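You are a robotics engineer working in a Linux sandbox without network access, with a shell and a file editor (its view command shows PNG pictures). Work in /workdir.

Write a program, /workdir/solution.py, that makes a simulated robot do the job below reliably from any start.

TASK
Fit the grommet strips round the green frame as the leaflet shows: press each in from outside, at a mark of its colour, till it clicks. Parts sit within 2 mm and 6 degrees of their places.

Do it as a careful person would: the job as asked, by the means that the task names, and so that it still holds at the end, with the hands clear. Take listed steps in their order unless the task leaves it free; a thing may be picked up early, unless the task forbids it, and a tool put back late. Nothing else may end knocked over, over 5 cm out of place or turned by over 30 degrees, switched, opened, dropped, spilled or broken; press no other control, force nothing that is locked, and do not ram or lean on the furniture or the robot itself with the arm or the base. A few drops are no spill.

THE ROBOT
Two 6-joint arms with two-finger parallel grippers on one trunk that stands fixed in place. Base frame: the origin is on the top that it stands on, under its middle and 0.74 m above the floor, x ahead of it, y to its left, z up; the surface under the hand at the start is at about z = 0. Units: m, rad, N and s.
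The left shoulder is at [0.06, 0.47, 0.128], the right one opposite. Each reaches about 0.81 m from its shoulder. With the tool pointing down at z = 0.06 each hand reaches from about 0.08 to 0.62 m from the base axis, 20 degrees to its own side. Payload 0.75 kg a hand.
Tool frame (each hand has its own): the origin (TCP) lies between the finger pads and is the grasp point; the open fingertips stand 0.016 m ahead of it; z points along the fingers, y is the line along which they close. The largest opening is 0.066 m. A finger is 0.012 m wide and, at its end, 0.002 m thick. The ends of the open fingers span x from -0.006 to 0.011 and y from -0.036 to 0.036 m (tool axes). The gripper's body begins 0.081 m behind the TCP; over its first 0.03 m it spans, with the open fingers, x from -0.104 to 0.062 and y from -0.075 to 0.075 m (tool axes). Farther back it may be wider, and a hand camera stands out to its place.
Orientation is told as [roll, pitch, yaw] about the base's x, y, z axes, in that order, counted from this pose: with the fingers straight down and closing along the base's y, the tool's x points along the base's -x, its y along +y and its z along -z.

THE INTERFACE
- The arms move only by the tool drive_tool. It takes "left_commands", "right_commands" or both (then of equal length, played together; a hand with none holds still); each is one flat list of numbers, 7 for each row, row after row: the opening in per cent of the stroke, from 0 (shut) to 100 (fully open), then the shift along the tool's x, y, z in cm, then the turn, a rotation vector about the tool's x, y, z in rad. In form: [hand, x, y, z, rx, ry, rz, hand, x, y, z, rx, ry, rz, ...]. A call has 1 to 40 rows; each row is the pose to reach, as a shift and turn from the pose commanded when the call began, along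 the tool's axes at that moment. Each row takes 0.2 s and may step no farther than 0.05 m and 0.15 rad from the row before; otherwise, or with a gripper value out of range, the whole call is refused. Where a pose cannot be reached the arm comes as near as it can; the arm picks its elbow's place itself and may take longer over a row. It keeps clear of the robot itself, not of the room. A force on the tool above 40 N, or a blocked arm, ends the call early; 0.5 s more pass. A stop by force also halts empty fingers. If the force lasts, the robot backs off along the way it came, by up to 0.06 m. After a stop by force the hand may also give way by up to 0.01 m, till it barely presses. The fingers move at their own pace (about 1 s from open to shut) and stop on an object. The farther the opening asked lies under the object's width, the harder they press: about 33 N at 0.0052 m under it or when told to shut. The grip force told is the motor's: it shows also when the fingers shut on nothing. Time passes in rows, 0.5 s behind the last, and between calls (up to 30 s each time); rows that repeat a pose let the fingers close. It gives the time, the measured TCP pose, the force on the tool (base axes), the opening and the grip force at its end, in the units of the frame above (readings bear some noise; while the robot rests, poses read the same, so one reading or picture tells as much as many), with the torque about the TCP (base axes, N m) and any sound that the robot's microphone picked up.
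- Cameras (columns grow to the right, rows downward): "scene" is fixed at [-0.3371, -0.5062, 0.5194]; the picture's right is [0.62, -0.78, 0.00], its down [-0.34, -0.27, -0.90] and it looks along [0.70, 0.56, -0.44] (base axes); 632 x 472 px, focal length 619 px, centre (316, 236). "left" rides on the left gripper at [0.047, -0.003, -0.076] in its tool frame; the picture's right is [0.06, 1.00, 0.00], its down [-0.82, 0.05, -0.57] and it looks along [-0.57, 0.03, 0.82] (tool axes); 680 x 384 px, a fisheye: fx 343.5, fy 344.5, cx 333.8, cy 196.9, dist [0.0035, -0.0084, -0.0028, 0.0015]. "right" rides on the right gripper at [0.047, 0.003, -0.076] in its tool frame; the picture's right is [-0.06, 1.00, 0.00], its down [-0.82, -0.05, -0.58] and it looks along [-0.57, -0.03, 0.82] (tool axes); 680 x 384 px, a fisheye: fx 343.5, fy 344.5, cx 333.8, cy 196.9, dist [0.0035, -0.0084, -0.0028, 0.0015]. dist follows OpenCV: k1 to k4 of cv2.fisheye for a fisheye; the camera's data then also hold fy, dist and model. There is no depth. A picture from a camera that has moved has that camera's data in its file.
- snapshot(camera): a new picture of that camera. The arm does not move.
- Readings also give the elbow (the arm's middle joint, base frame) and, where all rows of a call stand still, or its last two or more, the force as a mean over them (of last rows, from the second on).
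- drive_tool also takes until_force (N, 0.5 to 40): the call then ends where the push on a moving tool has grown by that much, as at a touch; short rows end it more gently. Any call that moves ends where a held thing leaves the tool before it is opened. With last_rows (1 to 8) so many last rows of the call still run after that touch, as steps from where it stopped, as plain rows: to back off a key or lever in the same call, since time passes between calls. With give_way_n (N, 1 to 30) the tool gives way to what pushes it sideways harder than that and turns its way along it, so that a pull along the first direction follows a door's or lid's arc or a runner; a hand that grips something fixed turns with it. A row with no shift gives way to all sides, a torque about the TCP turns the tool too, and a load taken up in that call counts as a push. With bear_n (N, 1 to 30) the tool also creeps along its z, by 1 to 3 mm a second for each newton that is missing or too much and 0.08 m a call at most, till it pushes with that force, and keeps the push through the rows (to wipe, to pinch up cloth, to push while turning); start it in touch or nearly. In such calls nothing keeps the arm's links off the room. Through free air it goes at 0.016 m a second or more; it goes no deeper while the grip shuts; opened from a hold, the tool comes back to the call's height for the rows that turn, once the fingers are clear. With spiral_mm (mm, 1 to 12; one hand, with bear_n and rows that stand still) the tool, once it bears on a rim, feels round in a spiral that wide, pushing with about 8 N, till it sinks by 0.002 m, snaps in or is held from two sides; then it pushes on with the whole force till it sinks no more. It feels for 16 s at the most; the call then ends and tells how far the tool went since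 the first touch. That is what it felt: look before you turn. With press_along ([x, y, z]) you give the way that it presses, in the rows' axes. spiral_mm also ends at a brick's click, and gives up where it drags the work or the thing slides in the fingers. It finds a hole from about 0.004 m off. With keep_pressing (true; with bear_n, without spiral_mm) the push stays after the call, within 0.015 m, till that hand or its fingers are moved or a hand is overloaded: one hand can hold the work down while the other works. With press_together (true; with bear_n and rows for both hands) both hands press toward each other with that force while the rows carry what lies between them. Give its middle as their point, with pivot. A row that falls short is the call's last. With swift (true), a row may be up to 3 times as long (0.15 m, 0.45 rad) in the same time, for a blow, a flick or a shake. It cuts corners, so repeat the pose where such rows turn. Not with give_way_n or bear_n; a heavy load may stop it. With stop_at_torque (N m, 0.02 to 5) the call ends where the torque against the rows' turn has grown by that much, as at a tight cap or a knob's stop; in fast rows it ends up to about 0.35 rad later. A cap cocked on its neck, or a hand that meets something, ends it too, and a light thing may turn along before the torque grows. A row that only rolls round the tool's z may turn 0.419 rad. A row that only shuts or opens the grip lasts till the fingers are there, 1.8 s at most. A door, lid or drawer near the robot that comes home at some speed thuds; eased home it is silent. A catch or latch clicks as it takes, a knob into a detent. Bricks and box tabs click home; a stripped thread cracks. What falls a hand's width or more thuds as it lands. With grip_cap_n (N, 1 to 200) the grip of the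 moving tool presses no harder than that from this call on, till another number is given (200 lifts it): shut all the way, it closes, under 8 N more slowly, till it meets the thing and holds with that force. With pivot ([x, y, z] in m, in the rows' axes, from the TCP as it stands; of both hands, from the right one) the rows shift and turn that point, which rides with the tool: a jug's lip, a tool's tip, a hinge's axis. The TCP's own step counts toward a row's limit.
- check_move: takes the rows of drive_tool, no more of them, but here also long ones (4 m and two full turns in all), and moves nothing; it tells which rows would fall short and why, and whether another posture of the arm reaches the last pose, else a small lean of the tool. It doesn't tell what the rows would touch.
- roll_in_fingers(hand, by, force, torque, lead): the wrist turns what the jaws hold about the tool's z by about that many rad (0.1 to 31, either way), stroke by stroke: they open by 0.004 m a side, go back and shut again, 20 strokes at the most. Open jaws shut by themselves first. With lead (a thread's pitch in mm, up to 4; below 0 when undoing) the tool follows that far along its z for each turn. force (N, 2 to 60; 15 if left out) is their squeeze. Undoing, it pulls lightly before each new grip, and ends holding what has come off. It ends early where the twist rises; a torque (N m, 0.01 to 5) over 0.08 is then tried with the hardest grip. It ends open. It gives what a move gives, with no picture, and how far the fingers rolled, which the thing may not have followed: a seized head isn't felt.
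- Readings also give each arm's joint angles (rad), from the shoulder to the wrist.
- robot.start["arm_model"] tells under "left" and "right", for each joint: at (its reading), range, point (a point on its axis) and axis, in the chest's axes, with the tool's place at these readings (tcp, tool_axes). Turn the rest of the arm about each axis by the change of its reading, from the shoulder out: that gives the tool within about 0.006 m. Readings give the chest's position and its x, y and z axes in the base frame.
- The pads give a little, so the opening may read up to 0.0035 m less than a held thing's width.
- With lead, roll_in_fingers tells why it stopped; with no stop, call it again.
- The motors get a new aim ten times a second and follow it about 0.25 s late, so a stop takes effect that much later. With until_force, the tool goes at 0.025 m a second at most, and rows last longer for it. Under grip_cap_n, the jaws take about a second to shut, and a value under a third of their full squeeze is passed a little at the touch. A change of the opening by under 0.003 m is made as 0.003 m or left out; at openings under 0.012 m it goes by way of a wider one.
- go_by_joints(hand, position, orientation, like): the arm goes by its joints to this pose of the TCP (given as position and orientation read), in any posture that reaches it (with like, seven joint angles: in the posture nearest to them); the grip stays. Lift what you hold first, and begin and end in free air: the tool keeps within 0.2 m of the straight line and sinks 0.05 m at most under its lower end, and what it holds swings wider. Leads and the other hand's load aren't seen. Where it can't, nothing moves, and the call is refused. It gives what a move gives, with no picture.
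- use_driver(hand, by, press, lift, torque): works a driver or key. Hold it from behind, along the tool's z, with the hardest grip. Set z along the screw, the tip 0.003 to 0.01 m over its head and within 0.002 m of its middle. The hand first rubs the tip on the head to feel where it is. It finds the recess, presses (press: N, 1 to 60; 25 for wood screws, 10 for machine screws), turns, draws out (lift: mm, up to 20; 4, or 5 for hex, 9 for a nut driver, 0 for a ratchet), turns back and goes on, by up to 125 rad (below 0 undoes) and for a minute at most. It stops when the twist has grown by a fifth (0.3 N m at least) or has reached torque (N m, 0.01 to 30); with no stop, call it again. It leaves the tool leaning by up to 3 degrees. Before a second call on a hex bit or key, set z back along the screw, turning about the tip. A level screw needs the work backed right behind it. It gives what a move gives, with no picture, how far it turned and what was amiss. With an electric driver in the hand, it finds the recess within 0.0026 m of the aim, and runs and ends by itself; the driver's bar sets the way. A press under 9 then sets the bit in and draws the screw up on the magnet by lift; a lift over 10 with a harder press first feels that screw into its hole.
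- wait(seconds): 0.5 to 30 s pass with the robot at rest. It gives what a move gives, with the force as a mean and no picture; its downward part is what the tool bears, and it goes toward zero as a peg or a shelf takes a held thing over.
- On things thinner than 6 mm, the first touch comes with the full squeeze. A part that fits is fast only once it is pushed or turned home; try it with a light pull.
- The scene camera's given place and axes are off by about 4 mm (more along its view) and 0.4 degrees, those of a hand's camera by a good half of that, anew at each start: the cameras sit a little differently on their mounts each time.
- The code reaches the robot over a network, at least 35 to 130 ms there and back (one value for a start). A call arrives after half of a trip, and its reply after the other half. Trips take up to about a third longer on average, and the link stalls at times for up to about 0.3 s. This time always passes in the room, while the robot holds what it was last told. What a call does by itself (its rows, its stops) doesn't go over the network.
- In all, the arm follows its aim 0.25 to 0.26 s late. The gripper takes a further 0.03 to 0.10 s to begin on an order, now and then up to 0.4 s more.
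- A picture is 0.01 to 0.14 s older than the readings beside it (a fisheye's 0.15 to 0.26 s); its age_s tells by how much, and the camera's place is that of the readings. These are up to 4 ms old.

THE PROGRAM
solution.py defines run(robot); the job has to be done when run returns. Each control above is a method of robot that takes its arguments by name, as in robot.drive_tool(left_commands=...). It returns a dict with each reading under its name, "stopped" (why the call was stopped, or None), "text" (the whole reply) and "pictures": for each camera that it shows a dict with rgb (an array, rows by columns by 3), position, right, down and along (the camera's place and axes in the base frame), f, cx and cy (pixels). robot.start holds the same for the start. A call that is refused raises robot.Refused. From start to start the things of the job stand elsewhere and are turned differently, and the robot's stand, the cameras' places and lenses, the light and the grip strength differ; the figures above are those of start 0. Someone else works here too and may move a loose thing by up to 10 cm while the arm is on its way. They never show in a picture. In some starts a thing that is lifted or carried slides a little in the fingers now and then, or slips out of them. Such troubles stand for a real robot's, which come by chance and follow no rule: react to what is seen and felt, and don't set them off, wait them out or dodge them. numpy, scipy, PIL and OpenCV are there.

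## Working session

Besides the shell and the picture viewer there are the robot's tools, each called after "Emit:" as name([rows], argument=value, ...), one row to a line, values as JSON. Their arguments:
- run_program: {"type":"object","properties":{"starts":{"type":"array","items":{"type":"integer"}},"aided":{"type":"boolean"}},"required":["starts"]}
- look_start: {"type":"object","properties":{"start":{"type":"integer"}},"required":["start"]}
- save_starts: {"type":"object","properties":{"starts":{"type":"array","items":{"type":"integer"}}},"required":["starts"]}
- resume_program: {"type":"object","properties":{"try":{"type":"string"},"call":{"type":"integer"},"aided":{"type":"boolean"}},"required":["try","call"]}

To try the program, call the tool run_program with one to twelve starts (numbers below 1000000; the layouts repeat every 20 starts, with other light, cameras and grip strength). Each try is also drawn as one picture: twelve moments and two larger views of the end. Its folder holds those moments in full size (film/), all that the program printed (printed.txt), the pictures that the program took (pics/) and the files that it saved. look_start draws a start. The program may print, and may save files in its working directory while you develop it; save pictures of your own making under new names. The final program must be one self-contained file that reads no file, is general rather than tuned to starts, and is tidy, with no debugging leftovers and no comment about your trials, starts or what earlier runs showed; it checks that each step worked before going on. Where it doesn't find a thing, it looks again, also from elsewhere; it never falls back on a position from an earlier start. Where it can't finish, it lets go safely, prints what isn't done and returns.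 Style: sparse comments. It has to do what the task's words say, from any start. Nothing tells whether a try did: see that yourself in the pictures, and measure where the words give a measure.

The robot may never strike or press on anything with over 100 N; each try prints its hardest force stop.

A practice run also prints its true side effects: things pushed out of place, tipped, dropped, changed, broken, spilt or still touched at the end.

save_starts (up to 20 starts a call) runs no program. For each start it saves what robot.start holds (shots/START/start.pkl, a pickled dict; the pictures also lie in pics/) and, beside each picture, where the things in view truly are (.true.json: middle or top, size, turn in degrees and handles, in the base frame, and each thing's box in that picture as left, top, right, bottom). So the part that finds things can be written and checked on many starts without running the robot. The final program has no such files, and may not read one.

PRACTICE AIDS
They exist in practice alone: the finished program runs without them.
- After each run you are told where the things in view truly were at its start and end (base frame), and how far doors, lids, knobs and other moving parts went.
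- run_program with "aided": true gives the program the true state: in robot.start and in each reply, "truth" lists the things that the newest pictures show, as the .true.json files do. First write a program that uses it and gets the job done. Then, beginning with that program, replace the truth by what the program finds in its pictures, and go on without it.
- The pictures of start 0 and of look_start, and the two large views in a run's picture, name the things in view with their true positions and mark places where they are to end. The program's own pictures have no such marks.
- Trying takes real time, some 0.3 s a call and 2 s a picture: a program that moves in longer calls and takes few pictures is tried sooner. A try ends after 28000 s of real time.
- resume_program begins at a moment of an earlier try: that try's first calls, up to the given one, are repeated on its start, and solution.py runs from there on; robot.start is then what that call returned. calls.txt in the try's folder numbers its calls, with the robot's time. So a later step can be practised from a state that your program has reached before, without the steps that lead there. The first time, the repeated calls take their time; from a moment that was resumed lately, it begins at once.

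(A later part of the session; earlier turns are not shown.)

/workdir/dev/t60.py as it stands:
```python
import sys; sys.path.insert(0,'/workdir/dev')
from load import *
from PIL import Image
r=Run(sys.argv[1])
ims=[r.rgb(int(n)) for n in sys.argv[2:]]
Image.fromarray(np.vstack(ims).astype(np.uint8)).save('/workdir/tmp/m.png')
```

Emit:
run_program(starts=[140,141,142,143,144,145,146,147,148,149,150,151], aided=false)

```text
start 140: the program ran to its end; ended at 1874 s after 844 calls; force stops 0; side effects: none; picture: runs/044_start140/film.png
truly, at the start (base frame, m): frame jig middle [0.34, 0.309, 0.049], turned -90.0 degrees; short grommet strip middle [0.278, -0.312, 0.013], turned -87.0 degrees; short grommet strip middle [0.275, -0.25, 0.013], turned -87.0 degrees; medium grommet strip middle [0.336, -0.309, 0.013], turned -87.0 degrees; medium grommet strip middle [0.333, -0.247, 0.013], turned -87.0 degrees; long grommet strip middle [0.393, -0.295, 0.013], turned -87.0 degrees; long grommet strip middle [0.388, -0.213, 0.013], turned -87.0 degrees; long grommet strip middle [0.384, -0.131, 0.013], turned -87.0 degrees; long grommet strip middle [0.438, -0.292, 0.013], turned -87.0 degrees; long grommet strip middle [0.433, -0.21, 0.013], turned -87.0 degrees; long grommet strip middle [0.429, -0.128, 0.013], turned -87.0 degrees; medium grommet strip middle [0.329, -0.185, 0.013], turned -87.0 degrees; medium grommet strip middle [0.326, -0.123, 0.013], turned -87.0 degrees; short grommet strip middle [0.271, -0.188, 0.013], turned -87.0 degrees; short grommet strip middle [0.268, -0.126, 0.013], turned -87.0 degrees; grommet strip board middle [0.34, -0.216, 0.006], turned -87.0 degrees
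truly, at the end (base frame, m): frame jig middle [0.34, 0.309, 0.049], turned -90.0 degrees; short grommet strip middle [0.27, 0.192, 0.085], turned -137.0 degrees; short grommet strip middle [0.377, 0.212, 0.085], turned 159.0 degrees; medium grommet strip middle [0.246, 0.158, 0.085], turned -115.0 degrees; medium grommet strip middle [0.433, 0.157, 0.085], turned 115.0 degrees; long grommet strip middle [0.367, -0.019, 0.085], turned 15.0 degrees; long grommet strip middle [0.415, 0.01, 0.085], turned 48.0 degrees; long grommet strip middle [0.263, 0.01, 0.085], turned -48.0 degrees; long grommet strip middle [0.44, 0.06, 0.085], turned 76.0 degrees; long grommet strip middle [0.311, -0.019, 0.085], turned -15.0 degrees; long grommet strip middle [0.238, 0.06, 0.085], turned -76.0 degrees; medium grommet strip middle [0.445, 0.111, 0.085], turned 94.0 degrees; medium grommet strip middle [0.234, 0.112, 0.085], turned -95.0 degrees; short grommet strip middle [0.302, 0.212, 0.085], turned -160.0 degrees; grommet strip board middle [0.338, -0.219, 0.006], turned -87.0 degrees; red towel middle [0.288, -0.698, 0.023], its own corners [[0.374, -0.681, 0.003], [0.332, -0.752, 0.003], [0.347, -0.774, 0.013], [0.167, -0.596, 0.011]], 23% lying open
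The black strip for hole 29: the strip has fallen out of its holes.
calls 844 sim 1874.3 real 983 cpu 40 done 14 troubles 1

start 141: the program ran to its end; ended at 1378 s after 624 calls; force stops 0; side effects: none; picture: runs/044_start141/film.png
truly, at the start (base frame, m): frame jig middle [0.34, 0.309, 0.049], turned -90.0 degrees; short grommet strip middle [0.258, -0.313, 0.013], turned -90.0 degrees; short grommet strip middle [0.258, -0.251, 0.013], turned -90.0 degrees; medium grommet strip middle [0.316, -0.313, 0.013], turned -90.0 degrees; medium grommet strip middle [0.316, -0.251, 0.013], turned -90.0 degrees; long grommet strip middle [0.373, -0.302, 0.013], turned -90.0 degrees; long grommet strip middle [0.373, -0.22, 0.013], turned -90.0 degrees; long grommet strip middle [0.373, -0.138, 0.013], turned -90.0 degrees; long grommet strip middle [0.418, -0.302, 0.013], turned -90.0 degrees; long grommet strip middle [0.418, -0.22, 0.013], turned -90.0 degrees; long grommet strip middle [0.418, -0.138, 0.013], turned -90.0 degrees; medium grommet strip middle [0.316, -0.189, 0.013], turned -90.0 degrees; medium grommet strip middle [0.316, -0.127, 0.013], turned -90.0 degrees; short grommet strip middle [0.258, -0.189, 0.013], turned -90.0 degrees; short grommet strip middle [0.258, -0.127, 0.013], turned -90.0 degrees; grommet strip board middle [0.325, -0.22, 0.006], turned -90.0 degrees
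truly, at the end (base frame, m): frame jig middle [0.34, 0.309, 0.049], turned -90.0 degrees; short grommet strip middle [0.271, 0.192, 0.085], turned -137.0 degrees; short grommet strip middle [0.303, 0.212, 0.085], turned -159.0 degrees; medium grommet strip middle [0.235, 0.112, 0.085], turned -95.0 degrees; medium grommet strip middle [0.246, 0.157, 0.085], turned -115.0 degrees; long grommet strip middle [0.416, 0.01, 0.085], turned 48.0 degrees; long grommet strip middle [0.441, 0.06, 0.085], turned 76.0 degrees; long grommet strip middle [0.368, -0.019, 0.085], turned 15.0 degrees; long grommet strip middle [0.264, 0.01, 0.085], turned -48.0 degrees; long grommet strip middle [0.312, -0.019, 0.085], turned -15.0 degrees; long grommet strip middle [0.239, 0.06, 0.085], turned -76.0 degrees; short grommet strip middle [0.377, 0.212, 0.085], turned 160.0 degrees; grommet strip board middle [0.325, -0.22, 0.006], turned -90.0 degrees; red towel middle [0.288, -0.698, 0.023], its own corners [[0.374, -0.681, 0.003], [0.332, -0.752, 0.003], [0.347, -0.774, 0.013], [0.167, -0.596, 0.011]], 23% lying open
calls 624 sim 1377.8 real 763 cpu 30 done 14 troubles 0

start 142: the program ran to its end; ended at 1513 s after 668 calls; force stops 0; side effects: none; picture: runs/044_start142/film.png
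truly, at the start (base frame, m): frame jig middle [0.34, 0.309, 0.049], turned -90.0 degrees; short grommet strip middle [0.258, -0.313, 0.013], turned -90.0 degrees; short grommet strip middle [0.258, -0.251, 0.013], turned -90.0 degrees; medium grommet strip middle [0.316, -0.313, 0.013], turned -90.0 degrees; medium grommet strip middle [0.316, -0.251, 0.013], turned -90.0 degrees; long grommet strip middle [0.373, -0.302, 0.013], turned -90.0 degrees; long grommet strip middle [0.373, -0.22, 0.013], turned -90.0 degrees; long grommet strip middle [0.373, -0.138, 0.013], turned -90.0 degrees; long grommet strip middle [0.418, -0.302, 0.013], turned -90.0 degrees; long grommet strip middle [0.418, -0.22, 0.013], turned -90.0 degrees; long grommet strip middle [0.418, -0.138, 0.013], turned -90.0 degrees; medium grommet strip middle [0.316, -0.189, 0.013], turned -90.0 degrees; medium grommet strip middle [0.316, -0.127, 0.013], turned -90.0 degrees; short grommet strip middle [0.258, -0.189, 0.013], turned -90.0 degrees; short grommet strip middle [0.258, -0.127, 0.013], turned -90.0 degrees; grommet strip board middle [0.325, -0.22, 0.006], turned -90.0 degrees
truly, at the end (base frame, m): frame jig middle [0.34, 0.309, 0.049], turned -90.0 degrees; short grommet strip middle [0.303, 0.212, 0.085], turned -159.0 degrees; short grommet strip middle [0.271, 0.192, 0.085], turned -137.0 degrees; medium grommet strip middle [0.235, 0.112, 0.085], turned -95.0 degrees; medium grommet strip middle [0.246, 0.157, 0.085], turned -115.0 degrees; long grommet strip middle [0.312, -0.019, 0.085], turned -15.0 degrees; long grommet strip middle [0.441, 0.06, 0.085], turned 76.0 degrees; long grommet strip middle [0.264, 0.01, 0.085], turned -48.0 degrees; long grommet strip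 middle [0.416, 0.01, 0.085], turned 48.0 degrees; long grommet strip middle [0.368, -0.019, 0.085], turned 15.0 degrees; long grommet strip middle [0.239, 0.06, 0.085], turned -76.0 degrees; short grommet strip middle [0.377, 0.212, 0.085], turned 160.0 degrees; grommet strip board middle [0.325, -0.22, 0.006], turned -90.0 degrees; red towel middle [0.288, -0.698, 0.023], its own corners [[0.374, -0.681, 0.003], [0.332, -0.752, 0.003], [0.347, -0.774, 0.013], [0.167, -0.596, 0.011]], 23% lying open; grommet leaflet middle [0.617, 0.041, 0.133], turned -89.0 degrees
calls 668 sim 1513.1 real 837 cpu 33 done 14 troubles 0

start 143: the program ran to its end; ended at 1344 s after 595 calls; force stops 0; side effects: none; picture: runs/044_start143/film.png
truly, at the start (base frame, m): frame jig middle [0.29, 0.309, 0.049], turned -90.0 degrees; short grommet strip middle [0.233, -0.313, 0.013], turned -83.0 degrees; short grommet strip middle [0.225, -0.251, 0.013], turned -83.0 degrees; medium grommet strip middle [0.291, -0.306, 0.013], turned -83.0 degrees; medium grommet strip middle [0.283, -0.244, 0.013], turned -83.0 degrees; long grommet strip middle [0.346, -0.288, 0.013], turned -83.0 degrees; long grommet strip middle [0.336, -0.206, 0.013], turned -83.0 degrees; long grommet strip middle [0.326, -0.125, 0.013], turned -83.0 degrees; long grommet strip middle [0.391, -0.282, 0.013], turned -83.0 degrees; long grommet strip middle [0.381, -0.201, 0.013], turned -83.0 degrees; long grommet strip middle [0.371, -0.12, 0.013], turned -83.0 degrees; medium grommet strip middle [0.276, -0.182, 0.013], turned -83.0 degrees; medium grommet strip middle [0.268, -0.121, 0.013], turned -83.0 degrees; short grommet strip middle [0.218, -0.189, 0.013], turned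 -83.0 degrees; short grommet strip middle [0.211, -0.128, 0.013], turned -83.0 degrees; grommet leaflet middle [0.569, 0.045, 0.133], turned -90.0 degrees
truly, at the end (base frame, m): frame jig middle [0.29, 0.309, 0.049], turned -90.0 degrees; short grommet strip middle [0.253, 0.212, 0.085], turned -159.0 degrees; short grommet strip middle [0.221, 0.192, 0.085], turned -137.0 degrees; medium grommet strip middle [0.196, 0.157, 0.085], turned -115.0 degrees; medium grommet strip middle [0.384, 0.157, 0.085], turned 115.0 degrees; long grommet strip middle [0.189, 0.06, 0.085], turned -76.0 degrees; long grommet strip middle [0.391, 0.06, 0.085], turned 76.0 degrees; long grommet strip middle [0.366, 0.01, 0.085], turned 48.0 degrees; long grommet strip middle [0.262, -0.019, 0.085], turned -15.0 degrees; long grommet strip middle [0.318, -0.019, 0.085], turned 15.0 degrees; long grommet strip middle [0.214, 0.01, 0.085], turned -48.0 degrees; medium grommet strip middle [0.185, 0.112, 0.085], turned -95.0 degrees; medium grommet strip middle [0.395, 0.112, 0.085], turned 95.0 degrees; short grommet strip middle [0.327, 0.212, 0.085], turned 159.0 degrees; grommet strip board middle [0.289, -0.213, 0.006], turned -83.0 degrees; grommet leaflet middle [0.569, 0.045, 0.133], turned -90.0 degrees
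calls 595 sim 1344.3 real 742 cpu 29 done 14 troubles 0

start 144: the program ran to its end; ended at 1526 s after 702 calls; force stops 0; side effects: none; picture: runs/044_start144/film.png
truly, at the start (base frame, m): frame jig middle [0.34, 0.259, 0.049], turned -90.0 degrees; short grommet strip middle [0.258, -0.363, 0.013], turned -90.0 degrees; short grommet strip middle [0.258, -0.301, 0.013], turned -90.0 degrees; medium grommet strip middle [0.316, -0.363, 0.013], turned -90.0 degrees; medium grommet strip middle [0.316, -0.301, 0.013], turned -90.0 degrees; long grommet strip middle [0.373, -0.352, 0.013], turned -90.0 degrees; long grommet strip middle [0.373, -0.27, 0.013], turned -90.0 degrees; long grommet strip middle [0.373, -0.188, 0.013], turned -90.0 degrees; long grommet strip middle [0.418, -0.352, 0.013], turned -90.0 degrees; long grommet strip middle [0.418, -0.27, 0.013], turned -90.0 degrees; long grommet strip middle [0.418, -0.188, 0.013], turned -90.0 degrees; medium grommet strip middle [0.316, -0.239, 0.013], turned -90.0 degrees; medium grommet strip middle [0.316, -0.177, 0.013], turned -90.0 degrees; short grommet strip middle [0.258, -0.239, 0.013], turned -90.0 degrees; short grommet strip middle [0.258, -0.177, 0.013], turned -90.0 degrees; grommet leaflet middle [0.603, -0.033, 0.133], turned -86.0 degrees
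truly, at the end (base frame, m): frame jig middle [0.339, 0.258, 0.049], turned -91.0 degrees; short grommet strip middle [0.301, 0.162, 0.085], turned -160.0 degrees; short grommet strip middle [0.269, 0.142, 0.085], turned -138.0 degrees; medium grommet strip middle [0.244, 0.108, 0.085], turned -115.0 degrees; medium grommet strip middle [0.232, 0.062, 0.085], turned -95.0 degrees; long grommet strip middle [0.438, 0.009, 0.085], turned 75.0 degrees; long grommet strip middle [0.364, -0.07, 0.085], turned 14.0 degrees; long grommet strip middle [0.412, -0.041, 0.085], turned 48.0 degrees; long grommet strip middle [0.308, -0.069, 0.085], turned -15.0 degrees; long grommet strip middle [0.261, -0.04, 0.085], turned -49.0 degrees; long grommet strip middle [0.236, 0.011, 0.085], turned -77.0 degrees; medium grommet strip middle [0.443, 0.06, 0.085], turned 94.0 degrees; short grommet strip middle [0.376, 0.161, 0.085], turned 159.0 degrees; grommet strip board middle [0.325, -0.27, 0.006], turned -90.0 degrees; grommet leaflet middle [0.603, -0.033, 0.133], turned -86.0 degrees
calls 702 sim 1525.7 real 839 cpu 29 done 14 troubles 0

start 145: the program ran to its end; ended at 1301 s after 581 calls; force stops 0; side effects: none; picture: runs/044_start145/film.png
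truly, at the start (base frame, m): frame jig middle [0.34, 0.259, 0.049], turned -90.0 degrees; short grommet strip middle [0.258, -0.363, 0.013], turned -90.0 degrees; short grommet strip middle [0.258, -0.301, 0.013], turned -90.0 degrees; medium grommet strip middle [0.316, -0.363, 0.013], turned -90.0 degrees; medium grommet strip middle [0.316, -0.301, 0.013], turned -90.0 degrees; long grommet strip middle [0.373, -0.352, 0.013], turned -90.0 degrees; long grommet strip middle [0.373, -0.27, 0.013], turned -90.0 degrees; long grommet strip middle [0.373, -0.188, 0.013], turned -90.0 degrees; long grommet strip middle [0.418, -0.352, 0.013], turned -90.0 degrees; long grommet strip middle [0.418, -0.27, 0.013], turned -90.0 degrees; long grommet strip middle [0.418, -0.188, 0.013], turned -90.0 degrees; medium grommet strip middle [0.316, -0.239, 0.013], turned -90.0 degrees; medium grommet strip middle [0.316, -0.177, 0.013], turned -90.0 degrees; short grommet strip middle [0.258, -0.239, 0.013], turned -90.0 degrees; short grommet strip middle [0.258, -0.177, 0.013], turned -90.0 degrees; grommet strip board middle [0.325, -0.27, 0.006], turned -90.0 degrees
truly, at the end (base frame, m): frame jig middle [0.34, 0.259, 0.049], turned -90.0 degrees; short grommet strip middle [0.303, 0.162, 0.085], turned -159.0 degrees; short grommet strip middle [0.271, 0.142, 0.085], turned -137.0 degrees; medium grommet strip middle [0.246, 0.107, 0.085], turned -115.0 degrees; long grommet strip middle [0.368, -0.069, 0.085], turned 15.0 degrees; long grommet strip middle [0.312, -0.069, 0.085], turned -15.0 degrees; long grommet strip middle [0.441, 0.01, 0.085], turned 76.0 degrees; long grommet strip middle [0.416, -0.04, 0.085], turned 48.0 degrees; long grommet strip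 middle [0.264, -0.04, 0.085], turned -48.0 degrees; long grommet strip middle [0.239, 0.01, 0.085], turned -76.0 degrees; medium grommet strip middle [0.235, 0.062, 0.085], turned -95.0 degrees; short grommet strip middle [0.377, 0.162, 0.085], turned 159.0 degrees; grommet strip board middle [0.325, -0.27, 0.006], turned -90.0 degrees; grommet leaflet middle [0.604, -0.026, 0.133], turned -88.0 degrees
calls 581 sim 1301.0 real 703 cpu 26 done 14 troubles 0

start 146: the program ran to its end; ended at 1691 s after 785 calls; force stops 0; side effects: none; picture: runs/044_start146/film.png
truly, at the start (base frame, m): frame jig middle [0.36, 0.247, 0.049], turned -95.0 degrees; short grommet strip middle [0.255, -0.364, 0.013], turned -89.0 degrees; short grommet strip middle [0.254, -0.302, 0.013], turned -89.0 degrees; medium grommet strip middle [0.313, -0.363, 0.013], turned -89.0 degrees; medium grommet strip middle [0.312, -0.301, 0.013], turned -89.0 degrees; long grommet strip middle [0.37, -0.35, 0.013], turned -89.0 degrees; long grommet strip middle [0.369, -0.268, 0.013], turned -89.0 degrees; long grommet strip middle [0.367, -0.187, 0.013], turned -89.0 degrees; long grommet strip middle [0.415, -0.35, 0.013], turned -89.0 degrees; long grommet strip middle [0.414, -0.268, 0.013], turned -89.0 degrees; long grommet strip middle [0.412, -0.186, 0.013], turned -89.0 degrees; medium grommet strip middle [0.311, -0.239, 0.013], turned -89.0 degrees; medium grommet strip middle [0.31, -0.177, 0.013], turned -89.0 degrees; short grommet strip middle [0.253, -0.24, 0.013], turned -89.0 degrees; short grommet strip middle [0.252, -0.178, 0.013], turned -89.0 degrees; grommet strip board middle [0.321, -0.269, 0.006], turned -89.0 degrees
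truly, at the end (base frame, m): frame jig middle [0.36, 0.247, 0.049], turned -95.0 degrees; short grommet strip middle [0.315, 0.153, 0.085], turned -164.0 degrees; short grommet strip middle [0.282, 0.136, 0.085], turned -142.0 degrees; medium grommet strip middle [0.239, 0.059, 0.085], turned -99.0 degrees; medium grommet strip middle [0.449, 0.042, 0.085], turned 90.0 degrees; long grommet strip middle [0.441, -0.01, 0.085], turned 71.0 degrees; long grommet strip middle [0.361, -0.083, 0.085], turned 10.0 degrees; long grommet strip middle [0.411, -0.057, 0.085], turned 44.0 degrees; long grommet strip middle [0.239, 0.007, 0.085], turned -81.0 degrees; long grommet strip middle [0.26, -0.045, 0.085], turned -53.0 degrees; long grommet strip middle [0.305, -0.078, 0.085], turned -20.0 degrees; medium grommet strip middle [0.514, 0.04, 0.007], turned 94.0 degrees; short grommet strip middle [0.389, 0.147, 0.085], turned 155.0 degrees; grommet strip board middle [0.321, -0.269, 0.006], turned -89.0 degrees
The black strip for hole 23: the left arm cannot reach its goal.
The yellow strip for hole 17.5: the strip has fallen out of its holes.
The yellow strip for hole 17.5: the strip lies where no hand can take it.
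The yellow strip for hole -12.5: the strip lies where no hand can take it.
The yellow strip for hole -12.5: the strip lies where no hand can take it.
The yellow strip for hole -12.5: the strip lies where no hand can take it.
The yellow strip for hole -12.5: the strip lies where no hand can take it.
The yellow strip for hole -12.5: the strip lies where no hand can take it.
The yellow strip for hole -12.5: the strip lies where no hand can take it.
The yellow strip for hole -12.5: the strip lies where no hand can take it.
The yellow strip for hole -12.5: the strip lies where no hand can take it.
Not done: the yellow strip at hole -12.5.
calls 785 sim 1691.1 real 949 cpu 42 done 13 troubles 11

start 147: the program ran to its end; ended at 1527 s after 696 calls; force stops 0; side effects: none; picture: runs/044_start147/film.png
truly, at the start (base frame, m): frame jig middle [0.275, 0.276, 0.049], turned -97.0 degrees; short grommet strip middle [0.208, -0.313, 0.013], turned -90.0 degrees; short grommet strip middle [0.208, -0.251, 0.013], turned -90.0 degrees; medium grommet strip middle [0.266, -0.313, 0.013], turned -90.0 degrees; medium grommet strip middle [0.266, -0.251, 0.013], turned -90.0 degrees; long grommet strip middle [0.323, -0.302, 0.013], turned -90.0 degrees; long grommet strip middle [0.323, -0.22, 0.013], turned -90.0 degrees; long grommet strip middle [0.323, -0.138, 0.013], turned -90.0 degrees; long grommet strip middle [0.368, -0.302, 0.013], turned -90.0 degrees; long grommet strip middle [0.368, -0.22, 0.013], turned -90.0 degrees; long grommet strip middle [0.368, -0.138, 0.013], turned -90.0 degrees; medium grommet strip middle [0.266, -0.189, 0.013], turned -90.0 degrees; medium grommet strip middle [0.266, -0.127, 0.013], turned -90.0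 degrees; short grommet strip middle [0.208, -0.189, 0.013], turned -90.0 degrees; short grommet strip middle [0.208, -0.127, 0.013], turned -90.0 degrees; grommet strip board middle [0.275, -0.22, 0.006], turned -90.0 degrees
truly, at the end (base frame, m): frame jig middle [0.275, 0.276, 0.049], turned -97.0 degrees; short grommet strip middle [0.227, 0.184, 0.085], turned -166.0 degrees; short grommet strip middle [0.193, 0.168, 0.085], turned -144.0 degrees; medium grommet strip middle [0.165, 0.137, 0.085], turned -121.0 degrees; medium grommet strip middle [0.148, 0.093, 0.085], turned -101.0 degrees; long grommet strip middle [0.146, 0.041, 0.085], turned -83.0 degrees; long grommet strip middle [0.347, 0.017, 0.085], turned 69.0 degrees; long grommet strip middle [0.165, -0.012, 0.085], turned -55.0 degrees; long grommet strip middle [0.316, -0.029, 0.085], turned 42.0 degrees; long grommet strip middle [0.265, -0.053, 0.085], turned 8.0 degrees; long grommet strip middle [0.209, -0.046, 0.085], turned -22.0 degrees; medium grommet strip middle [0.351, 0.115, 0.085], turned 108.0 degrees; medium grommet strip middle [0.357, 0.068, 0.085], turned 88.0 degrees; short grommet strip middle [0.301, 0.175, 0.085], turned 153.0 degrees; grommet strip board middle [0.276, -0.221, 0.006], turned -90.0 degrees; grommet leaflet middle [0.556, 0.069, 0.133], turned -91.0 degrees
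calls 696 sim 1526.7 real 890 cpu 39 done 14 troubles 0

start 148: the program ran to its end; ended at 1594 s after 726 calls; force stops 0; side effects: none; picture: runs/044_start148/film.png
truly, at the start (base frame, m): frame jig middle [0.34, 0.309, 0.049], turned -90.0 degrees; short grommet strip middle [0.258, -0.313, 0.013], turned -90.0 degrees; short grommet strip middle [0.258, -0.251, 0.013], turned -90.0 degrees; medium grommet strip middle [0.316, -0.313, 0.013], turned -90.0 degrees; medium grommet strip middle [0.316, -0.251, 0.013], turned -90.0 degrees; long grommet strip middle [0.373, -0.302, 0.013], turned -90.0 degrees; long grommet strip middle [0.373, -0.22, 0.013], turned -90.0 degrees; long grommet strip middle [0.373, -0.138, 0.013], turned -90.0 degrees; long grommet strip middle [0.418, -0.302, 0.013], turned -90.0 degrees; long grommet strip middle [0.418, -0.22, 0.013], turned -90.0 degrees; long grommet strip middle [0.418, -0.138, 0.013], turned -90.0 degrees; medium grommet strip middle [0.316, -0.189, 0.013], turned -90.0 degrees; medium grommet strip middle [0.316, -0.127, 0.013], turned -90.0 degrees; short grommet strip middle [0.258, -0.189, 0.013], turned -90.0 degrees; short grommet strip middle [0.258, -0.127, 0.013], turned -90.0 degrees; grommet strip board middle [0.325, -0.22, 0.006], turned -90.0 degrees
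truly, at the end (base frame, m): frame jig middle [0.34, 0.309, 0.049], turned -90.0 degrees; short grommet strip middle [0.302, 0.212, 0.085], turned -160.0 degrees; short grommet strip middle [0.27, 0.192, 0.085], turned -137.0 degrees; medium grommet strip middle [0.234, 0.112, 0.085], turned -95.0 degrees; medium grommet strip middle [0.444, 0.111, 0.085], turned 94.0 degrees; long grommet strip middle [0.414, 0.01, 0.085], turned 48.0 degrees; long grommet strip middle [0.367, -0.019, 0.085], turned 15.0 degrees; long grommet strip middle [0.263, 0.01, 0.085], turned -48.0 degrees; long grommet strip middle [0.44, 0.06, 0.085], turned 76.0 degrees; long grommet strip middle [0.311, -0.019, 0.085], turned -15.0 degrees; long grommet strip middle [0.237, 0.06, 0.085], turned -76.0 degrees; medium grommet strip middle [0.245, 0.157, 0.085], turned -115.0 degrees; short grommet strip middle [0.377, 0.211, 0.085], turned 159.0 degrees; grommet strip board middle [0.325, -0.22, 0.006], turned -90.0 degrees; grommet leaflet middle [0.605, 0.062, 0.133], turned -89.0 degrees; red towel middle [0.288, -0.698, 0.023], its own corners [[0.374, -0.681, 0.003], [0.332, -0.752, 0.003], [0.347, -0.774, 0.013], [0.166, -0.596, 0.011]], 23% lying open
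calls 726 sim 1593.6 real 870 cpu 34 done 14 troubles 0

start 149: the program ran to its end; ended at 1645 s after 755 calls; force stops 0; side effects: none; picture: runs/044_start149/film.png
truly, at the start (base frame, m): frame jig middle [0.34, 0.309, 0.049], turned -90.0 degrees; short grommet strip middle [0.258, -0.313, 0.013], turned -90.0 degrees; short grommet strip middle [0.258, -0.251, 0.013], turned -90.0 degrees; medium grommet strip middle [0.316, -0.313, 0.013], turned -90.0 degrees; medium grommet strip middle [0.316, -0.251, 0.013], turned -90.0 degrees; long grommet strip middle [0.373, -0.302, 0.013], turned -90.0 degrees; long grommet strip middle [0.373, -0.22, 0.013], turned -90.0 degrees; long grommet strip middle [0.373, -0.138, 0.013], turned -90.0 degrees; long grommet strip middle [0.418, -0.302, 0.013], turned -90.0 degrees; long grommet strip middle [0.418, -0.22, 0.013], turned -90.0 degrees; long grommet strip middle [0.418, -0.138, 0.013], turned -90.0 degrees; medium grommet strip middle [0.316, -0.189, 0.013], turned -90.0 degrees; medium grommet strip middle [0.316, -0.127, 0.013], turned -90.0 degrees; short grommet strip middle [0.258, -0.189, 0.013], turned -90.0 degrees; short grommet strip middle [0.258, -0.127, 0.013], turned -90.0 degrees; grommet strip board middle [0.325, -0.22, 0.006], turned -90.0 degrees
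truly, at the end (base frame, m): frame jig middle [0.34, 0.309, 0.049], turned -90.0 degrees; short grommet strip middle [0.303, 0.212, 0.085], turned -160.0 degrees; short grommet strip middle [0.271, 0.192, 0.085], turned -137.0 degrees; medium grommet strip middle [0.235, 0.112, 0.085], turned -95.0 degrees; medium grommet strip middle [0.246, 0.157, 0.085], turned -115.0 degrees; long grommet strip middle [0.441, 0.06, 0.085], turned 76.0 degrees; long grommet strip middle [0.416, 0.01, 0.085], turned 48.0 degrees; long grommet strip middle [0.264, 0.01, 0.085], turned -48.0 degrees; long grommet strip middle [0.312, -0.019, 0.085], turned -15.0 degrees; long grommet strip middle [0.368, -0.019, 0.085], turned 15.0 degrees; long grommet strip middle [0.238, 0.06, 0.085], turned -76.0 degrees; medium grommet strip middle [0.445, 0.112, 0.085], turned 95.0 degrees; medium grommet strip middle [0.434, 0.157, 0.085], turned 115.0 degrees; short grommet strip middle [0.377, 0.212, 0.085], turned 159.0 degrees; grommet strip board middle [0.325, -0.22, 0.006], turned -90.0 degrees; grommet leaflet middle [0.609, 0.084, 0.133], turned -89.0 degrees
calls 755 sim 1644.7 real 910 cpu 35 done 14 troubles 0

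start 150: the program ran to its end; ended at 1566 s after 745 calls; force stops 0; side effects: none; picture: runs/044_start150/film.png
truly, at the start (base frame, m): frame jig middle [0.29, 0.309, 0.049], turned -90.0 degrees; short grommet strip middle [0.215, -0.312, 0.013], turned -86.0 degrees; short grommet strip middle [0.21, -0.25, 0.013], turned -86.0 degrees; medium grommet strip middle [0.273, -0.308, 0.013], turned -86.0 degrees; medium grommet strip middle [0.268, -0.246, 0.013], turned -86.0 degrees; long grommet strip middle [0.329, -0.292, 0.013], turned -86.0 degrees; long grommet strip middle [0.323, -0.211, 0.013], turned -86.0 degrees; long grommet strip middle [0.317, -0.129, 0.013], turned -86.0 degrees; long grommet strip middle [0.374, -0.289, 0.013], turned -86.0 degrees; long grommet strip middle [0.368, -0.207, 0.013], turned -86.0 degrees; long grommet strip middle [0.362, -0.126, 0.013], turned -86.0 degrees; medium grommet strip middle [0.264, -0.184, 0.013], turned -86.0 degrees; medium grommet strip middle [0.259, -0.122, 0.013], turned -86.0 degrees; short grommet strip middle [0.206, -0.188, 0.013], turned -86.0 degrees; short grommet strip middle [0.201, -0.126, 0.013], turned -86.0 degrees; grommet strip board middle [0.275, -0.214, 0.006], turned -86.0 degrees
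truly, at the end (base frame, m): frame jig middle [0.29, 0.309, 0.049], turned -90.0 degrees; short grommet strip middle [0.253, 0.212, 0.085], turned -159.0 degrees; short grommet strip middle [0.221, 0.192, 0.085], turned -137.0 degrees; medium grommet strip middle [0.185, 0.112, 0.085], turned -95.0 degrees; medium grommet strip middle [0.384, 0.157, 0.085], turned 115.0 degrees; long grommet strip middle [0.189, 0.06, 0.085], turned -76.0 degrees; long grommet strip middle [0.214, 0.01, 0.085], turned -48.0 degrees; long grommet strip middle [0.391, 0.06, 0.085], turned 76.0 degrees; long grommet strip middle [0.366, 0.01, 0.085], turned 48.0 degrees; long grommet strip middle [0.318, -0.019, 0.085], turned 15.0 degrees; long grommet strip middle [0.262, -0.019, 0.085], turned -15.0 degrees; medium grommet strip middle [0.395, 0.112, 0.085], turned 95.0 degrees; medium grommet strip middle [0.196, 0.157, 0.085], turned -115.0 degrees; short grommet strip middle [0.327, 0.212, 0.085], turned 159.0 degrees; grommet strip board middle [0.275, -0.214, 0.006], turned -86.0 degrees; grommet leaflet middle [0.554, 0.049, 0.133], turned -91.0 degrees
calls 745 sim 1565.6 real 898 cpu 38 done 14 troubles 0

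start 151: the program ran to its end; ended at 1504 s after 696 calls; force stops 0; side effects: none; picture: runs/044_start151/film.png
truly, at the start (base frame, m): frame jig middle [0.34, 0.259, 0.049], turned -90.0 degrees; short grommet strip middle [0.255, -0.363, 0.013], turned -92.0 degrees; short grommet strip middle [0.258, -0.301, 0.013], turned -92.0 degrees; medium grommet strip middle [0.313, -0.365, 0.013], turned -92.0 degrees; medium grommet strip middle [0.316, -0.303, 0.013], turned -92.0 degrees; long grommet strip middle [0.371, -0.357, 0.013], turned -92.0 degrees; long grommet strip middle [0.374, -0.275, 0.013], turned -92.0 degrees; long grommet strip middle [0.378, -0.193, 0.013], turned -92.0 degrees; long grommet strip middle [0.416, -0.359, 0.013], turned -92.0 degrees; long grommet strip middle [0.419, -0.277, 0.013], turned -92.0 degrees; long grommet strip middle [0.423, -0.195, 0.013], turned -92.0 degrees; medium grommet strip middle [0.319, -0.242, 0.013], turned -92.0 degrees; medium grommet strip middle [0.321, -0.18, 0.013], turned -92.0 degrees; short grommet strip middle [0.26, -0.239, 0.013], turned -92.0 degrees; short grommet strip middle [0.263, -0.177, 0.013], turned -92.0 degrees; grommet strip board middle [0.326, -0.273, 0.006], turned -92.0 degrees
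truly, at the end (base frame, m): frame jig middle [0.339, 0.259, 0.049], turned -90.0 degrees; short grommet strip middle [0.301, 0.162, 0.085], turned -160.0 degrees; short grommet strip middle [0.269, 0.142, 0.085], turned -138.0 degrees; medium grommet strip middle [0.244, 0.108, 0.085], turned -115.0 degrees; medium grommet strip middle [0.233, 0.062, 0.085], turned -95.0 degrees; long grommet strip middle [0.413, -0.041, 0.085], turned 48.0 degrees; long grommet strip middle [0.236, 0.011, 0.085], turned -76.0 degrees; long grommet strip middle [0.365, -0.07, 0.085], turned 14.0 degrees; long grommet strip middle [0.439, 0.009, 0.085], turned 76.0 degrees; long grommet strip middle [0.262, -0.039, 0.085], turned -49.0 degrees; long grommet strip middle [0.309, -0.069, 0.085], turned -15.0 degrees; medium grommet strip middle [0.432, 0.106, 0.085], turned 114.0 degrees; short grommet strip middle [0.376, 0.161, 0.085], turned 159.0 degrees; grommet strip board middle [0.326, -0.273, 0.006], turned -92.0 degrees; grommet leaflet middle [0.608, -0.037, 0.133], turned -90.0 degrees
calls 696 sim 1503.5 real 833 cpu 33 done 14 troubles 0
```

```bash
cd /workdir; for s in 140 146; do echo "== $s"; W=300 dev/sum.sh 044_start$s 2>/dev/null | head -20; done; cat dev/sum.sh; grep -n "fallen out" runs/044_start14[06]/trace.txt
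```

```text
== 140
## /workdir/runs/044_start140

24 56 black 23 v l P2.40 @0.29 P3.40 @0.29 *snap w12.70
80 169 black 29 v v l P3.42 @0.30 w8.60 w8.60 SR [the strip has fallen out of its holes] RESCUE w12.20 SR v v l P3.70 @0.31 *snap w12.40
250 561 black 35 r Pinf P1.37 *snap w12.40
291 646 black -35 r P1.07 *snap w12.40
328 723 black -29 r P1.46 *snap w12.40
360 789 black -23 r P2.17 *snap w12.70
392 857 yellow 17.50 v l P8.60 @0.07 P2.64 @0.07 *snap w11.60
454 994 yellow 12.50 v l P2.46 *snap w11.30
506 1115 yellow -17.50 v l P2.12 *snap w11.60
566 1248 yellow -12.50 v l P1.90 *snap w11.60
622 1374 red 8 v l P2.39 *snap w11.10
677 1505 red 4 v l P3.05 *snap w11.30
738 1644 red -8 v l P2.15 *snap w11.60
792 1762 red -4 v l P2.17 *snap w11.10

== 146
## /workdir/runs/044_start146

24 55 black 23 v l Pinf @0.45 [the left arm cannot reach its goal] v SR SR l P1.15 @0.45 *snap w12.60
114 256 black 29 r P2.08 *snap w12.60
148 336 black 35 r P8.79 P2.22 *snap w12.60
185 406 black -35 r P1.51 *snap w12.60
214 466 black -29 r P1.83 *snap w12.60
247 535 black -23 r P1.91 *snap w12.60
275 592 yellow 17.50 v l P2.75 @0.28 w7.80 w7.80 SR [the strip has fallen out of its holes] RESCUE [the strip lies where no hand can take it] v l P1.35 @0.31 *snap w11.50
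381 828 yellow 12.50 v l P1.21 @-0.03 *snap w11.50
434 951 yellow -17.50 r P1.66 *snap w11.50
466 1018 yellow -12.50 SURVEY RESCUE [the strip lies where no hand can take it] SURVEY RESCUE [the strip lies where no hand can take it] SURVEY RESCUE [the strip lies where no hand can take it] SURVEY RESCUE [the strip lies where no hand can take it] SURVEY RESCUE [the strip lies where no hand can t
594 1263 red 8 v l P1.47 *snap w11.10
642 1371 red 4 v l P1.01 *snap w11.10
686 1471 red -8 v l P2.08 *snap w11.10
734 1573 red -4 v l P1.86 *snap w11.10

#!/bin/bash
# one line per place
for r in "$@"; do for d in /workdir/runs/$r*; do echo "## $d"; grep -E "=====|INSERT|PUSH|TROUBLE|grip . 0.00 -> (1[0-3]|[0-9])\.|heard|FAILED|PUT_DOWN|FORCED|RESCUE|SEARCH_ROUND|SURVEY" $d/trace.txt | sed -n '/=====/,$p' | sed 's/  */ /g; s/ frame \[.*//; s/!! heard: /*/; s/grip . 0.00 -> /w/; s/PUT_DOWN/v/; s/FORCED DROP/DROP/; s/TROUBLE travel the held thing left the tool//; s/w0.00//; s/SEARCH_ROUND/SR/; s/ lead .* lean / @/; s/PUSH gap /P/; s/INSERT \(.\).*/\1/; s/TROUBLE [a-z_]* \(.\{,40\}\).*/[\1]/' | awk '{ n=$1; $1=""; t=$2; $2=""; if ($3=="=====") printf "\n%s %d",n,t; printf "%s", $0}' | sed 's/  */ /g; s/===== //; s/ @-0.1[3-7]//g' | cut -c1-${W:-260}; echo; done; done
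runs/044_start140/trace.txt:199: 158  341.6    TROUBLE press_home the strip has fallen out of its holes
runs/044_start146/trace.txt:450: 334  718.3    TROUBLE press_home the strip has fallen out of its holes
```

```bash
cd /workdir && awk '$1>=118 && $1<=160' runs/044_start140/trace.txt | cut -c1-170; echo; awk '$1>=298 && $1<=336' runs/044_start146/trace.txt | cut -c1-170
```

```text
 118  257.7      advance [1.46 0.08 0.91] F [-0.2 -0.9  2.5]
 118  257.7    landed [ 0.89 -1.31 -0.69]
 119  259.7    grip l 0.00 -> 34.80
 121  261.0     held [-8.01 -0.02 -1.96] lean 0.30 lead 0.49 d [ 0.55  0.02  0.01 -0.11 -0.83 -0.09] 195.00 0.87
 121  261.0  INSERT left 29
 122  265.9   travel l [1.96 1.2  0.67] droop [-0.58 -0.02]
 123  265.9    held [-8.04 -0.07 -1.54] lean 0.30 lead 0.24 d [ 0.03  0.02 -0.39  0.21 -0.21 -0.16] 213.00 0.95
 123  265.9    frame l True [ 0.17 -1.   -0.55 -0.07  0.03  0.05] 33.00 1.00 m2 1
 125  270.4   come [ 0.85 -1.19  0.8 ] trim [ 2  5 -7 -1  2 -1]
 126  273.0   come [-1.04  0.27 -0.34] trim [ 2 -1  4 -1 -6  2]
 127  273.0    held [-8.04 -0.07 -1.54] lean 0.30 lead 0.24 d [0. 0. 0. 0. 0. 0.] 204.00 0.91
 127  273.0    frame l True [ 0.19  0.34  0.67 -0.01 -0.07 -0.07] 56.00 0.89 m2 1
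 127  273.0   REL tips [-14.3    0.69  -0.6 ] [ 0.23 -0.1  -0.1 ] 
 128  275.9   come [-0.1   0.06 -0.07] trim [ 2  0  1  0 -3  0]
 129  275.9    held [-8.04 -0.07 -1.54] lean 0.30 lead 0.24 d [0. 0. 0. 0. 0. 0.] 204.00 0.91
 129  275.9    frame l True [-0.18 -0.03  0.17 -0.01  0.01 -0.03] 52.00 0.98 m2 0
 129  275.9   REL tips [-13.28   0.22   0.29] [0.23 0.41 0.26] 
 130  277.2     advance [-1.18 -0.23 -0.11] F [ 10.1 -13.5   0.3]
 131  278.6     press 2 0 x -3.57 [-0.19 -0.48] F [ 13.1 -15.8  -0.7]
 132  279.7     press 5 0 x -3.41 [-0.09 -0.41] F [ 7.7 -6.5 -6.4]
 133  281.1    press 0 0 x -3.85 [0.06 0.04] F [ 2.2 -2.8  1.1]
 133  281.1   PUSH gap 3.42 lead 0.24 lean 0.30
 134  281.1   KEPT True 1.00 
 135  282.9   grip l 53.84 -> 54.00
 136  285.3   PRESS_HOME
 136  285.3    pinch right [ 0.   -0.39 -0.92] 1.60
 138  293.3    travel l [-2.43 -0.45  1.12] droop [ 0.26 -0.5 ]
 139  298.3    travel r [ 1.32 -0.78 -7.05] droop [-0.26 -0.41]
 140  301.9    come [-0.63  1.33 -4.53] trim [ -4 -13  10   5  -6  -2]
 141  301.9     frame r True [-1.06 -0.71 -1.75 -0.23  0.24 -0.03] 24.00 1.00 m2 2
 142  305.8    come [-0.77 -1.06 -0.51] trim [ -4 -12   8   5  -9  -3]
 143  309.8    come [0.6  0.03 0.65] trim [ -3 -12   8   3  -9   0]
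 144  311.4      advance [ 0.63 -0.5   0.66] F [0.9 1.8 3.5]
 144  311.4    landed [-0.3  -0.8  -0.59]
 145  313.3    grip r 0.00 -> 8.60
 146  315.1    grip r 32.00 -> 31.60
 148  319.8    come [-0.61  1.51 -4.9 ] trim [ -4 -11   4   5   1  -3]
 149  319.8     frame r True [-0.09  0.47  0.91  0.1  -0.07  0.04] 24.00 1.00 m2 2
 150  324.0    come [-0.28  0.1   2.22] trim [ -5 -10   8   6  -4  -3]
 151  325.7      advance [ 0.12 -0.68 -1.49] F [0.6 1.8 2.9]
 152  329.5     come [1.21 0.18 0.34] trim [ -3 -13  11   3  -7   0]
 153  333.1     come [-0.48  0.4  -0.26] trim [ -3 -13  11   2  -7   1]
 153  333.1    landed [0.12 0.62 0.23]
 154  335.1    grip r 0.00 -> 8.60
 155  337.4    grip r 32.00 -> 31.60
 156  338.6    SEARCH_ROUND
 157  341.6     travel r [-16.98 -20.61  -4.92] droop [-1.13  1.44]
 158  341.6      frame r True [-0.75 -0.52  0.87  0.04  0.18 -0.02] 141.00 0.86 m2 1
 158  341.6     strips 1 b[469 -58   5] -152/0:0.74
 158  341.6    TROUBLE press_home the strip has fallen out of its holes
 158  341.6  ways [('l', 0.29), ('l', 0.36), ('l', 0.43), ('l', 0.5)]
 158  341.6  CLEAR_HANDS
 158  341.6   ways [('l', 0.29), ('l', 0.36), ('l', 0.43), ('l', 0.5)]
 158  341.6   PICK
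 158  341.6    plan_grip b[469 -58   5] -152/0:1.24 None
 158  341.6    RESCUE
 158  341.6     plan_rescue b[469 -58   5] -152/0:1.24 right [ 0.11  0.27 -0.96] 47.06
 159  345.7     travel r [-0.55 -1.52 -0.38] droop [-1.16  1.56]

 298  648.2    grip l 0.00 -> 25.50
 300  649.6     held [-8.65  0.   -2.67] lean 0.29 lead 0.87 d [ 1.25  0.05 -0.34 -0.2  -0.44  0.29] 156.00 0.93
 300  649.6  INSERT left 17.50
 301  655.5   travel l [ 1.47 -0.14  5.04] droop [-0.38  0.15]
 302  655.5    held [-8.47 -0.18 -3.06] lean 0.28 lead 1.14 d [-0.14  0.04  0.3   0.4   0.61 -0.87] 165.00 1.00
 302  655.5    frame l True [-0.45  1.19 -0.01  0.13  0.05  0.06] 31.00 1.00 m2 1
 304  660.6   come [-0.15  0.12 -3.21] trim [ 2 -7  4 -7 -1  2]
 305  663.2   come [0.33 0.75 0.92] trim [ 1 -9 10 -7 -6  2]
 306  663.2    held [-8.47 -0.18 -3.06] lean 0.28 lead 1.14 d [0. 0. 0. 0. 0. 0.] 168.00 1.00
 306  663.2    frame l True [-0.46 -0.19  0.03 -0.02  0.04 -0.04] 59.00 1.00 m2 0
 306  663.2   REL tips [-14.44   0.41   1.42] [-0.1  -0.03  0.05] 
 307  666.2   come [ 0.44 -0.1   0.63] trim [  1 -10  14  -7 -10   3]
 308  666.2    held [-8.47 -0.18 -3.06] lean 0.28 lead 1.14 d [0. 0. 0. 0. 0. 0.] 168.00 1.00
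 308  666.2    frame l True [-0.13  0.27 -0.19  0.04  0.02 -0.05] 59.00 1.00 m2 1
 308  666.2   REL tips [-13.85  -0.03   1.23] [-0.08 -0.18  0.1 ] 
 309  667.5     advance [-0.18 -0.18 -0.13] F [ 11.1 -12.2   0.6]
 310  669.1     press 2 0 x -2.72 [0.05 0.56] F [ 14.7 -15.6  -0.2]
 311  670.5    press 0 0 x -2.85 [0.26 0.36] F [  9.8 -11.6   3.8]
 311  670.5   PUSH gap 2.75 lead 1.14 lean 0.28
 312  670.5   KEPT True 1.00 
 313  673.3   grip l 44.66 -> 44.40
 314  675.8   PRESS_HOME
 314  675.8    pinch left [ 0.    0.39 -0.92] 1.60
 315  680.9    travel l [-1.22 -0.37 -2.1 ] droop [-0.46 -0.07]
 316  683.6    come [-2.22 -1.38 -3.21] trim [-3 -5 -3 -5  0  5]
 317  683.6     frame l True [-0.76  1.02 -0.67  0.16  0.13 -0.12] 38.00 0.93 m2 1
 318  687.4    come [0.68 1.1  1.03] trim [-1 -3 -3 -6  0  6]
 319  691.0    come [-0.22  0.29 -0.07] trim [ 0 -2 -6 -7  1  7]
 320  692.6      advance [ 0.55 -0.18  0.33] F [ 0.9 -1.   3.5]
 320  692.6    landed [-0.29  0.55 -0.23]
 321  694.6    grip l 0.00 -> 7.80
 322  696.8    grip l 32.00 -> 31.80
 324  701.0    come [-1.59 -2.04 -1.86] trim [-2 -3 -1 -7  3  2]
 325  701.0     frame l True [ 0.01 -0.15  0.12 -0.03 -0.01 -0.04] 31.00 0.91 m2 0
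 326  704.7    come [-0.35  0.56 -1.23] trim [-2 -3 -5 -7  5  4]
 327  706.3      advance [ 0.74 -0.03  0.87] F [ 0.7 -0.3  3.9]
 327  706.3    landed [-0.36  0.74 -0.79]
 328  708.3    grip l 0.00 -> 7.80
 329  710.7    grip l 32.00 -> 31.80
 330  711.9    SEARCH_ROUND
 331  715.2     travel l [-4.68  6.18 -3.71] droop [-0.93  1.06]
 332  715.2     strips 0
 333  718.3     travel l [-0.5   0.58 -0.77] droop [-0.92  0.87]
 334  718.3      frame l True [-0.44  0.76  0.2   0.04 -0.03 -0.04] 86.00 0.99 m2 1
 334  718.3     strips 1 y[514  43   7] -176/-89:0.80
 334  718.3    TROUBLE press_home the strip has fallen out of its holes
 334  718.3  ways [('l', 0.29), ('l', 0.36), ('l', 0.43), ('l', 0.5)]
 334  718.3  CLEAR_HANDS
 334  718.3   ways [('l', 0.29), ('l', 0.36), ('l', 0.43), ('l', 0.5)]
 334  718.3   PICK
 334  718.3    plan_grip y[514  43   7] -176/-89:1.30 None
 334  718.3    RESCUE
 334  718.3      TROUBLE plan_rescue the strip lies where no hand can take it
 334  718.3  ways [('l', 0.29), ('l', 0.36), ('l', 0.43), ('l', 0.5)]
 334  718.3  CLEAR_HANDS
 334  718.3   ways [('l', 0.29), ('l', 0.36), ('l', 0.43), ('l', 0.5)]
 334  718.3   PICK
 334  718.3    plan_grip y[ 314 -302   10] 1/0:0.89 ('right', -0.16)
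 335  723.0    travel l [-1.82 -0.18 -2.34] droop [-0.37 -0.06]
 336  727.0    travel r [0.78 0.08 1.41] droop [ 0.54 -1.87]
```

```bash
cd /workdir && python3 dev/t60.py 044_start146 308 312 317 && cp tmp/m.png tmp/m2.png && python3 dev/t60.py 044_start140 129 134 141 && python3 - <<'E'
from PIL import Image
import numpy as np
a=np.array(Image.open('/workdir/tmp/m2.png')); b=np.array(Image.open('/workdir/tmp/m.png'))
rows=[]
for im in (a,b):
    rows.append(np.hstack([np.array(Image.fromarray(im[i*384+70:i*384+290,220:440]).resize((440,440),Image.BICUBIC)) for i in range(3)]))
Image.fromarray(np.vstack(rows)).save('/workdir/tmp/m.png')
E
cat dev/load.py | head -40
```

```text
import sys,glob,pickle,json,time
sys.path.insert(0,'/workdir/dev')
for f in sorted(glob.glob('/workdir/src/[a-y]_*.py')): exec(compile(open(f).read(),f,'exec'))
from view import montage,plot
np.set_printoptions(precision=2,suppress=True,linewidth=200)
def deg(v): return np.r_[v[:3],np.degrees(v[3:])]
def start(s): return pickle.load(open(f'/workdir/shots/{s}/start.pkl','rb'))
def toolpose(r,side): 
    a=r[side+'_orientation']; return pose(np.array(r[side+'_position'])*1000,downward(a[2],a[1],a[0]))
def dots(pic,T,meas,z=2,box=None,gam=1):
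    pts,uv,n,o,w=meas; im=cv2.resize((255*(pic.rgb/255)**gam).astype(np.uint8),None,fx=z,fy=z,interpolation=cv2.INTER_CUBIC)
    P=lambda u:tuple(((u+.5)*z*16-8).astype(int))
    for a,b,c in zip(uv,n,o):
        if np.isfinite(c): cv2.circle(im,P(a+b*c),14,(0,0,255),-1,cv2.LINE_AA,4)
        cv2.circle(im,P(a),12,(255,0,255) if not abs(c)<.9 else (0,255,255),-1,cv2.LINE_AA,4)
    return im if box is None else im[box[1]*z:box[3]*z,box[0]*z:box[2]*z]
from PIL import Image
class Run:
    def __init__(s,name):
        s.dir=glob.glob(f'/workdir/runs/{name}*')[0]; s.start,s.log=pickle.load(open(s.dir+'/log.pkl','rb'))
        s.files=[f for f in sorted(glob.glob(s.dir+'/pics/*.png'),key=lambda f:int(f.split('/')[-1].split('_')[0])) if not f.split('/')[-1].startswith('000_')]
        s.snaps=[e for e in s.log if e[0]=='call' and e[2]=='snapshot']; s.file={e[1]:f for e,f in zip(s.snaps,s.files)}; s.call={e[1]:e for e in s.log if e[0]=='call'}
    def rgb(s,n): return np.array(Image.open(s.file[n]).convert('RGB'))
    def pic(s,n):
        d=dict(list(s.call[n][4]['pictures'].values())[0]); d['rgb']=s.rgb(n); return Picture(d)
    def of(s,kind,n=None): return [e for e in s.log if e[0]==kind and (n is None or e[1]==n)]
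def aims(r,side):
    """commanded and measured joints after each drive call"""
    ch=Chain(r.start,side); aim=toolpose(r.start,side); out={}
    for n,e in sorted(r.call.items()):
        if e[2]=='drive_tool' and side+'_commands' in e[3]:
            row=np.array(e[3][side+'_commands'][-7:]); aim=aim@from_vector(np.r_[row[1:4]*10,row[4:]])
            if e[4]['stopped']: aim=toolpose(e[4],side)
            out[n]=(ch.inverse(aim),ch.inverse(toolpose(e[4],side)),np.array(e[4][side+'_force']))
    return ch,out
```

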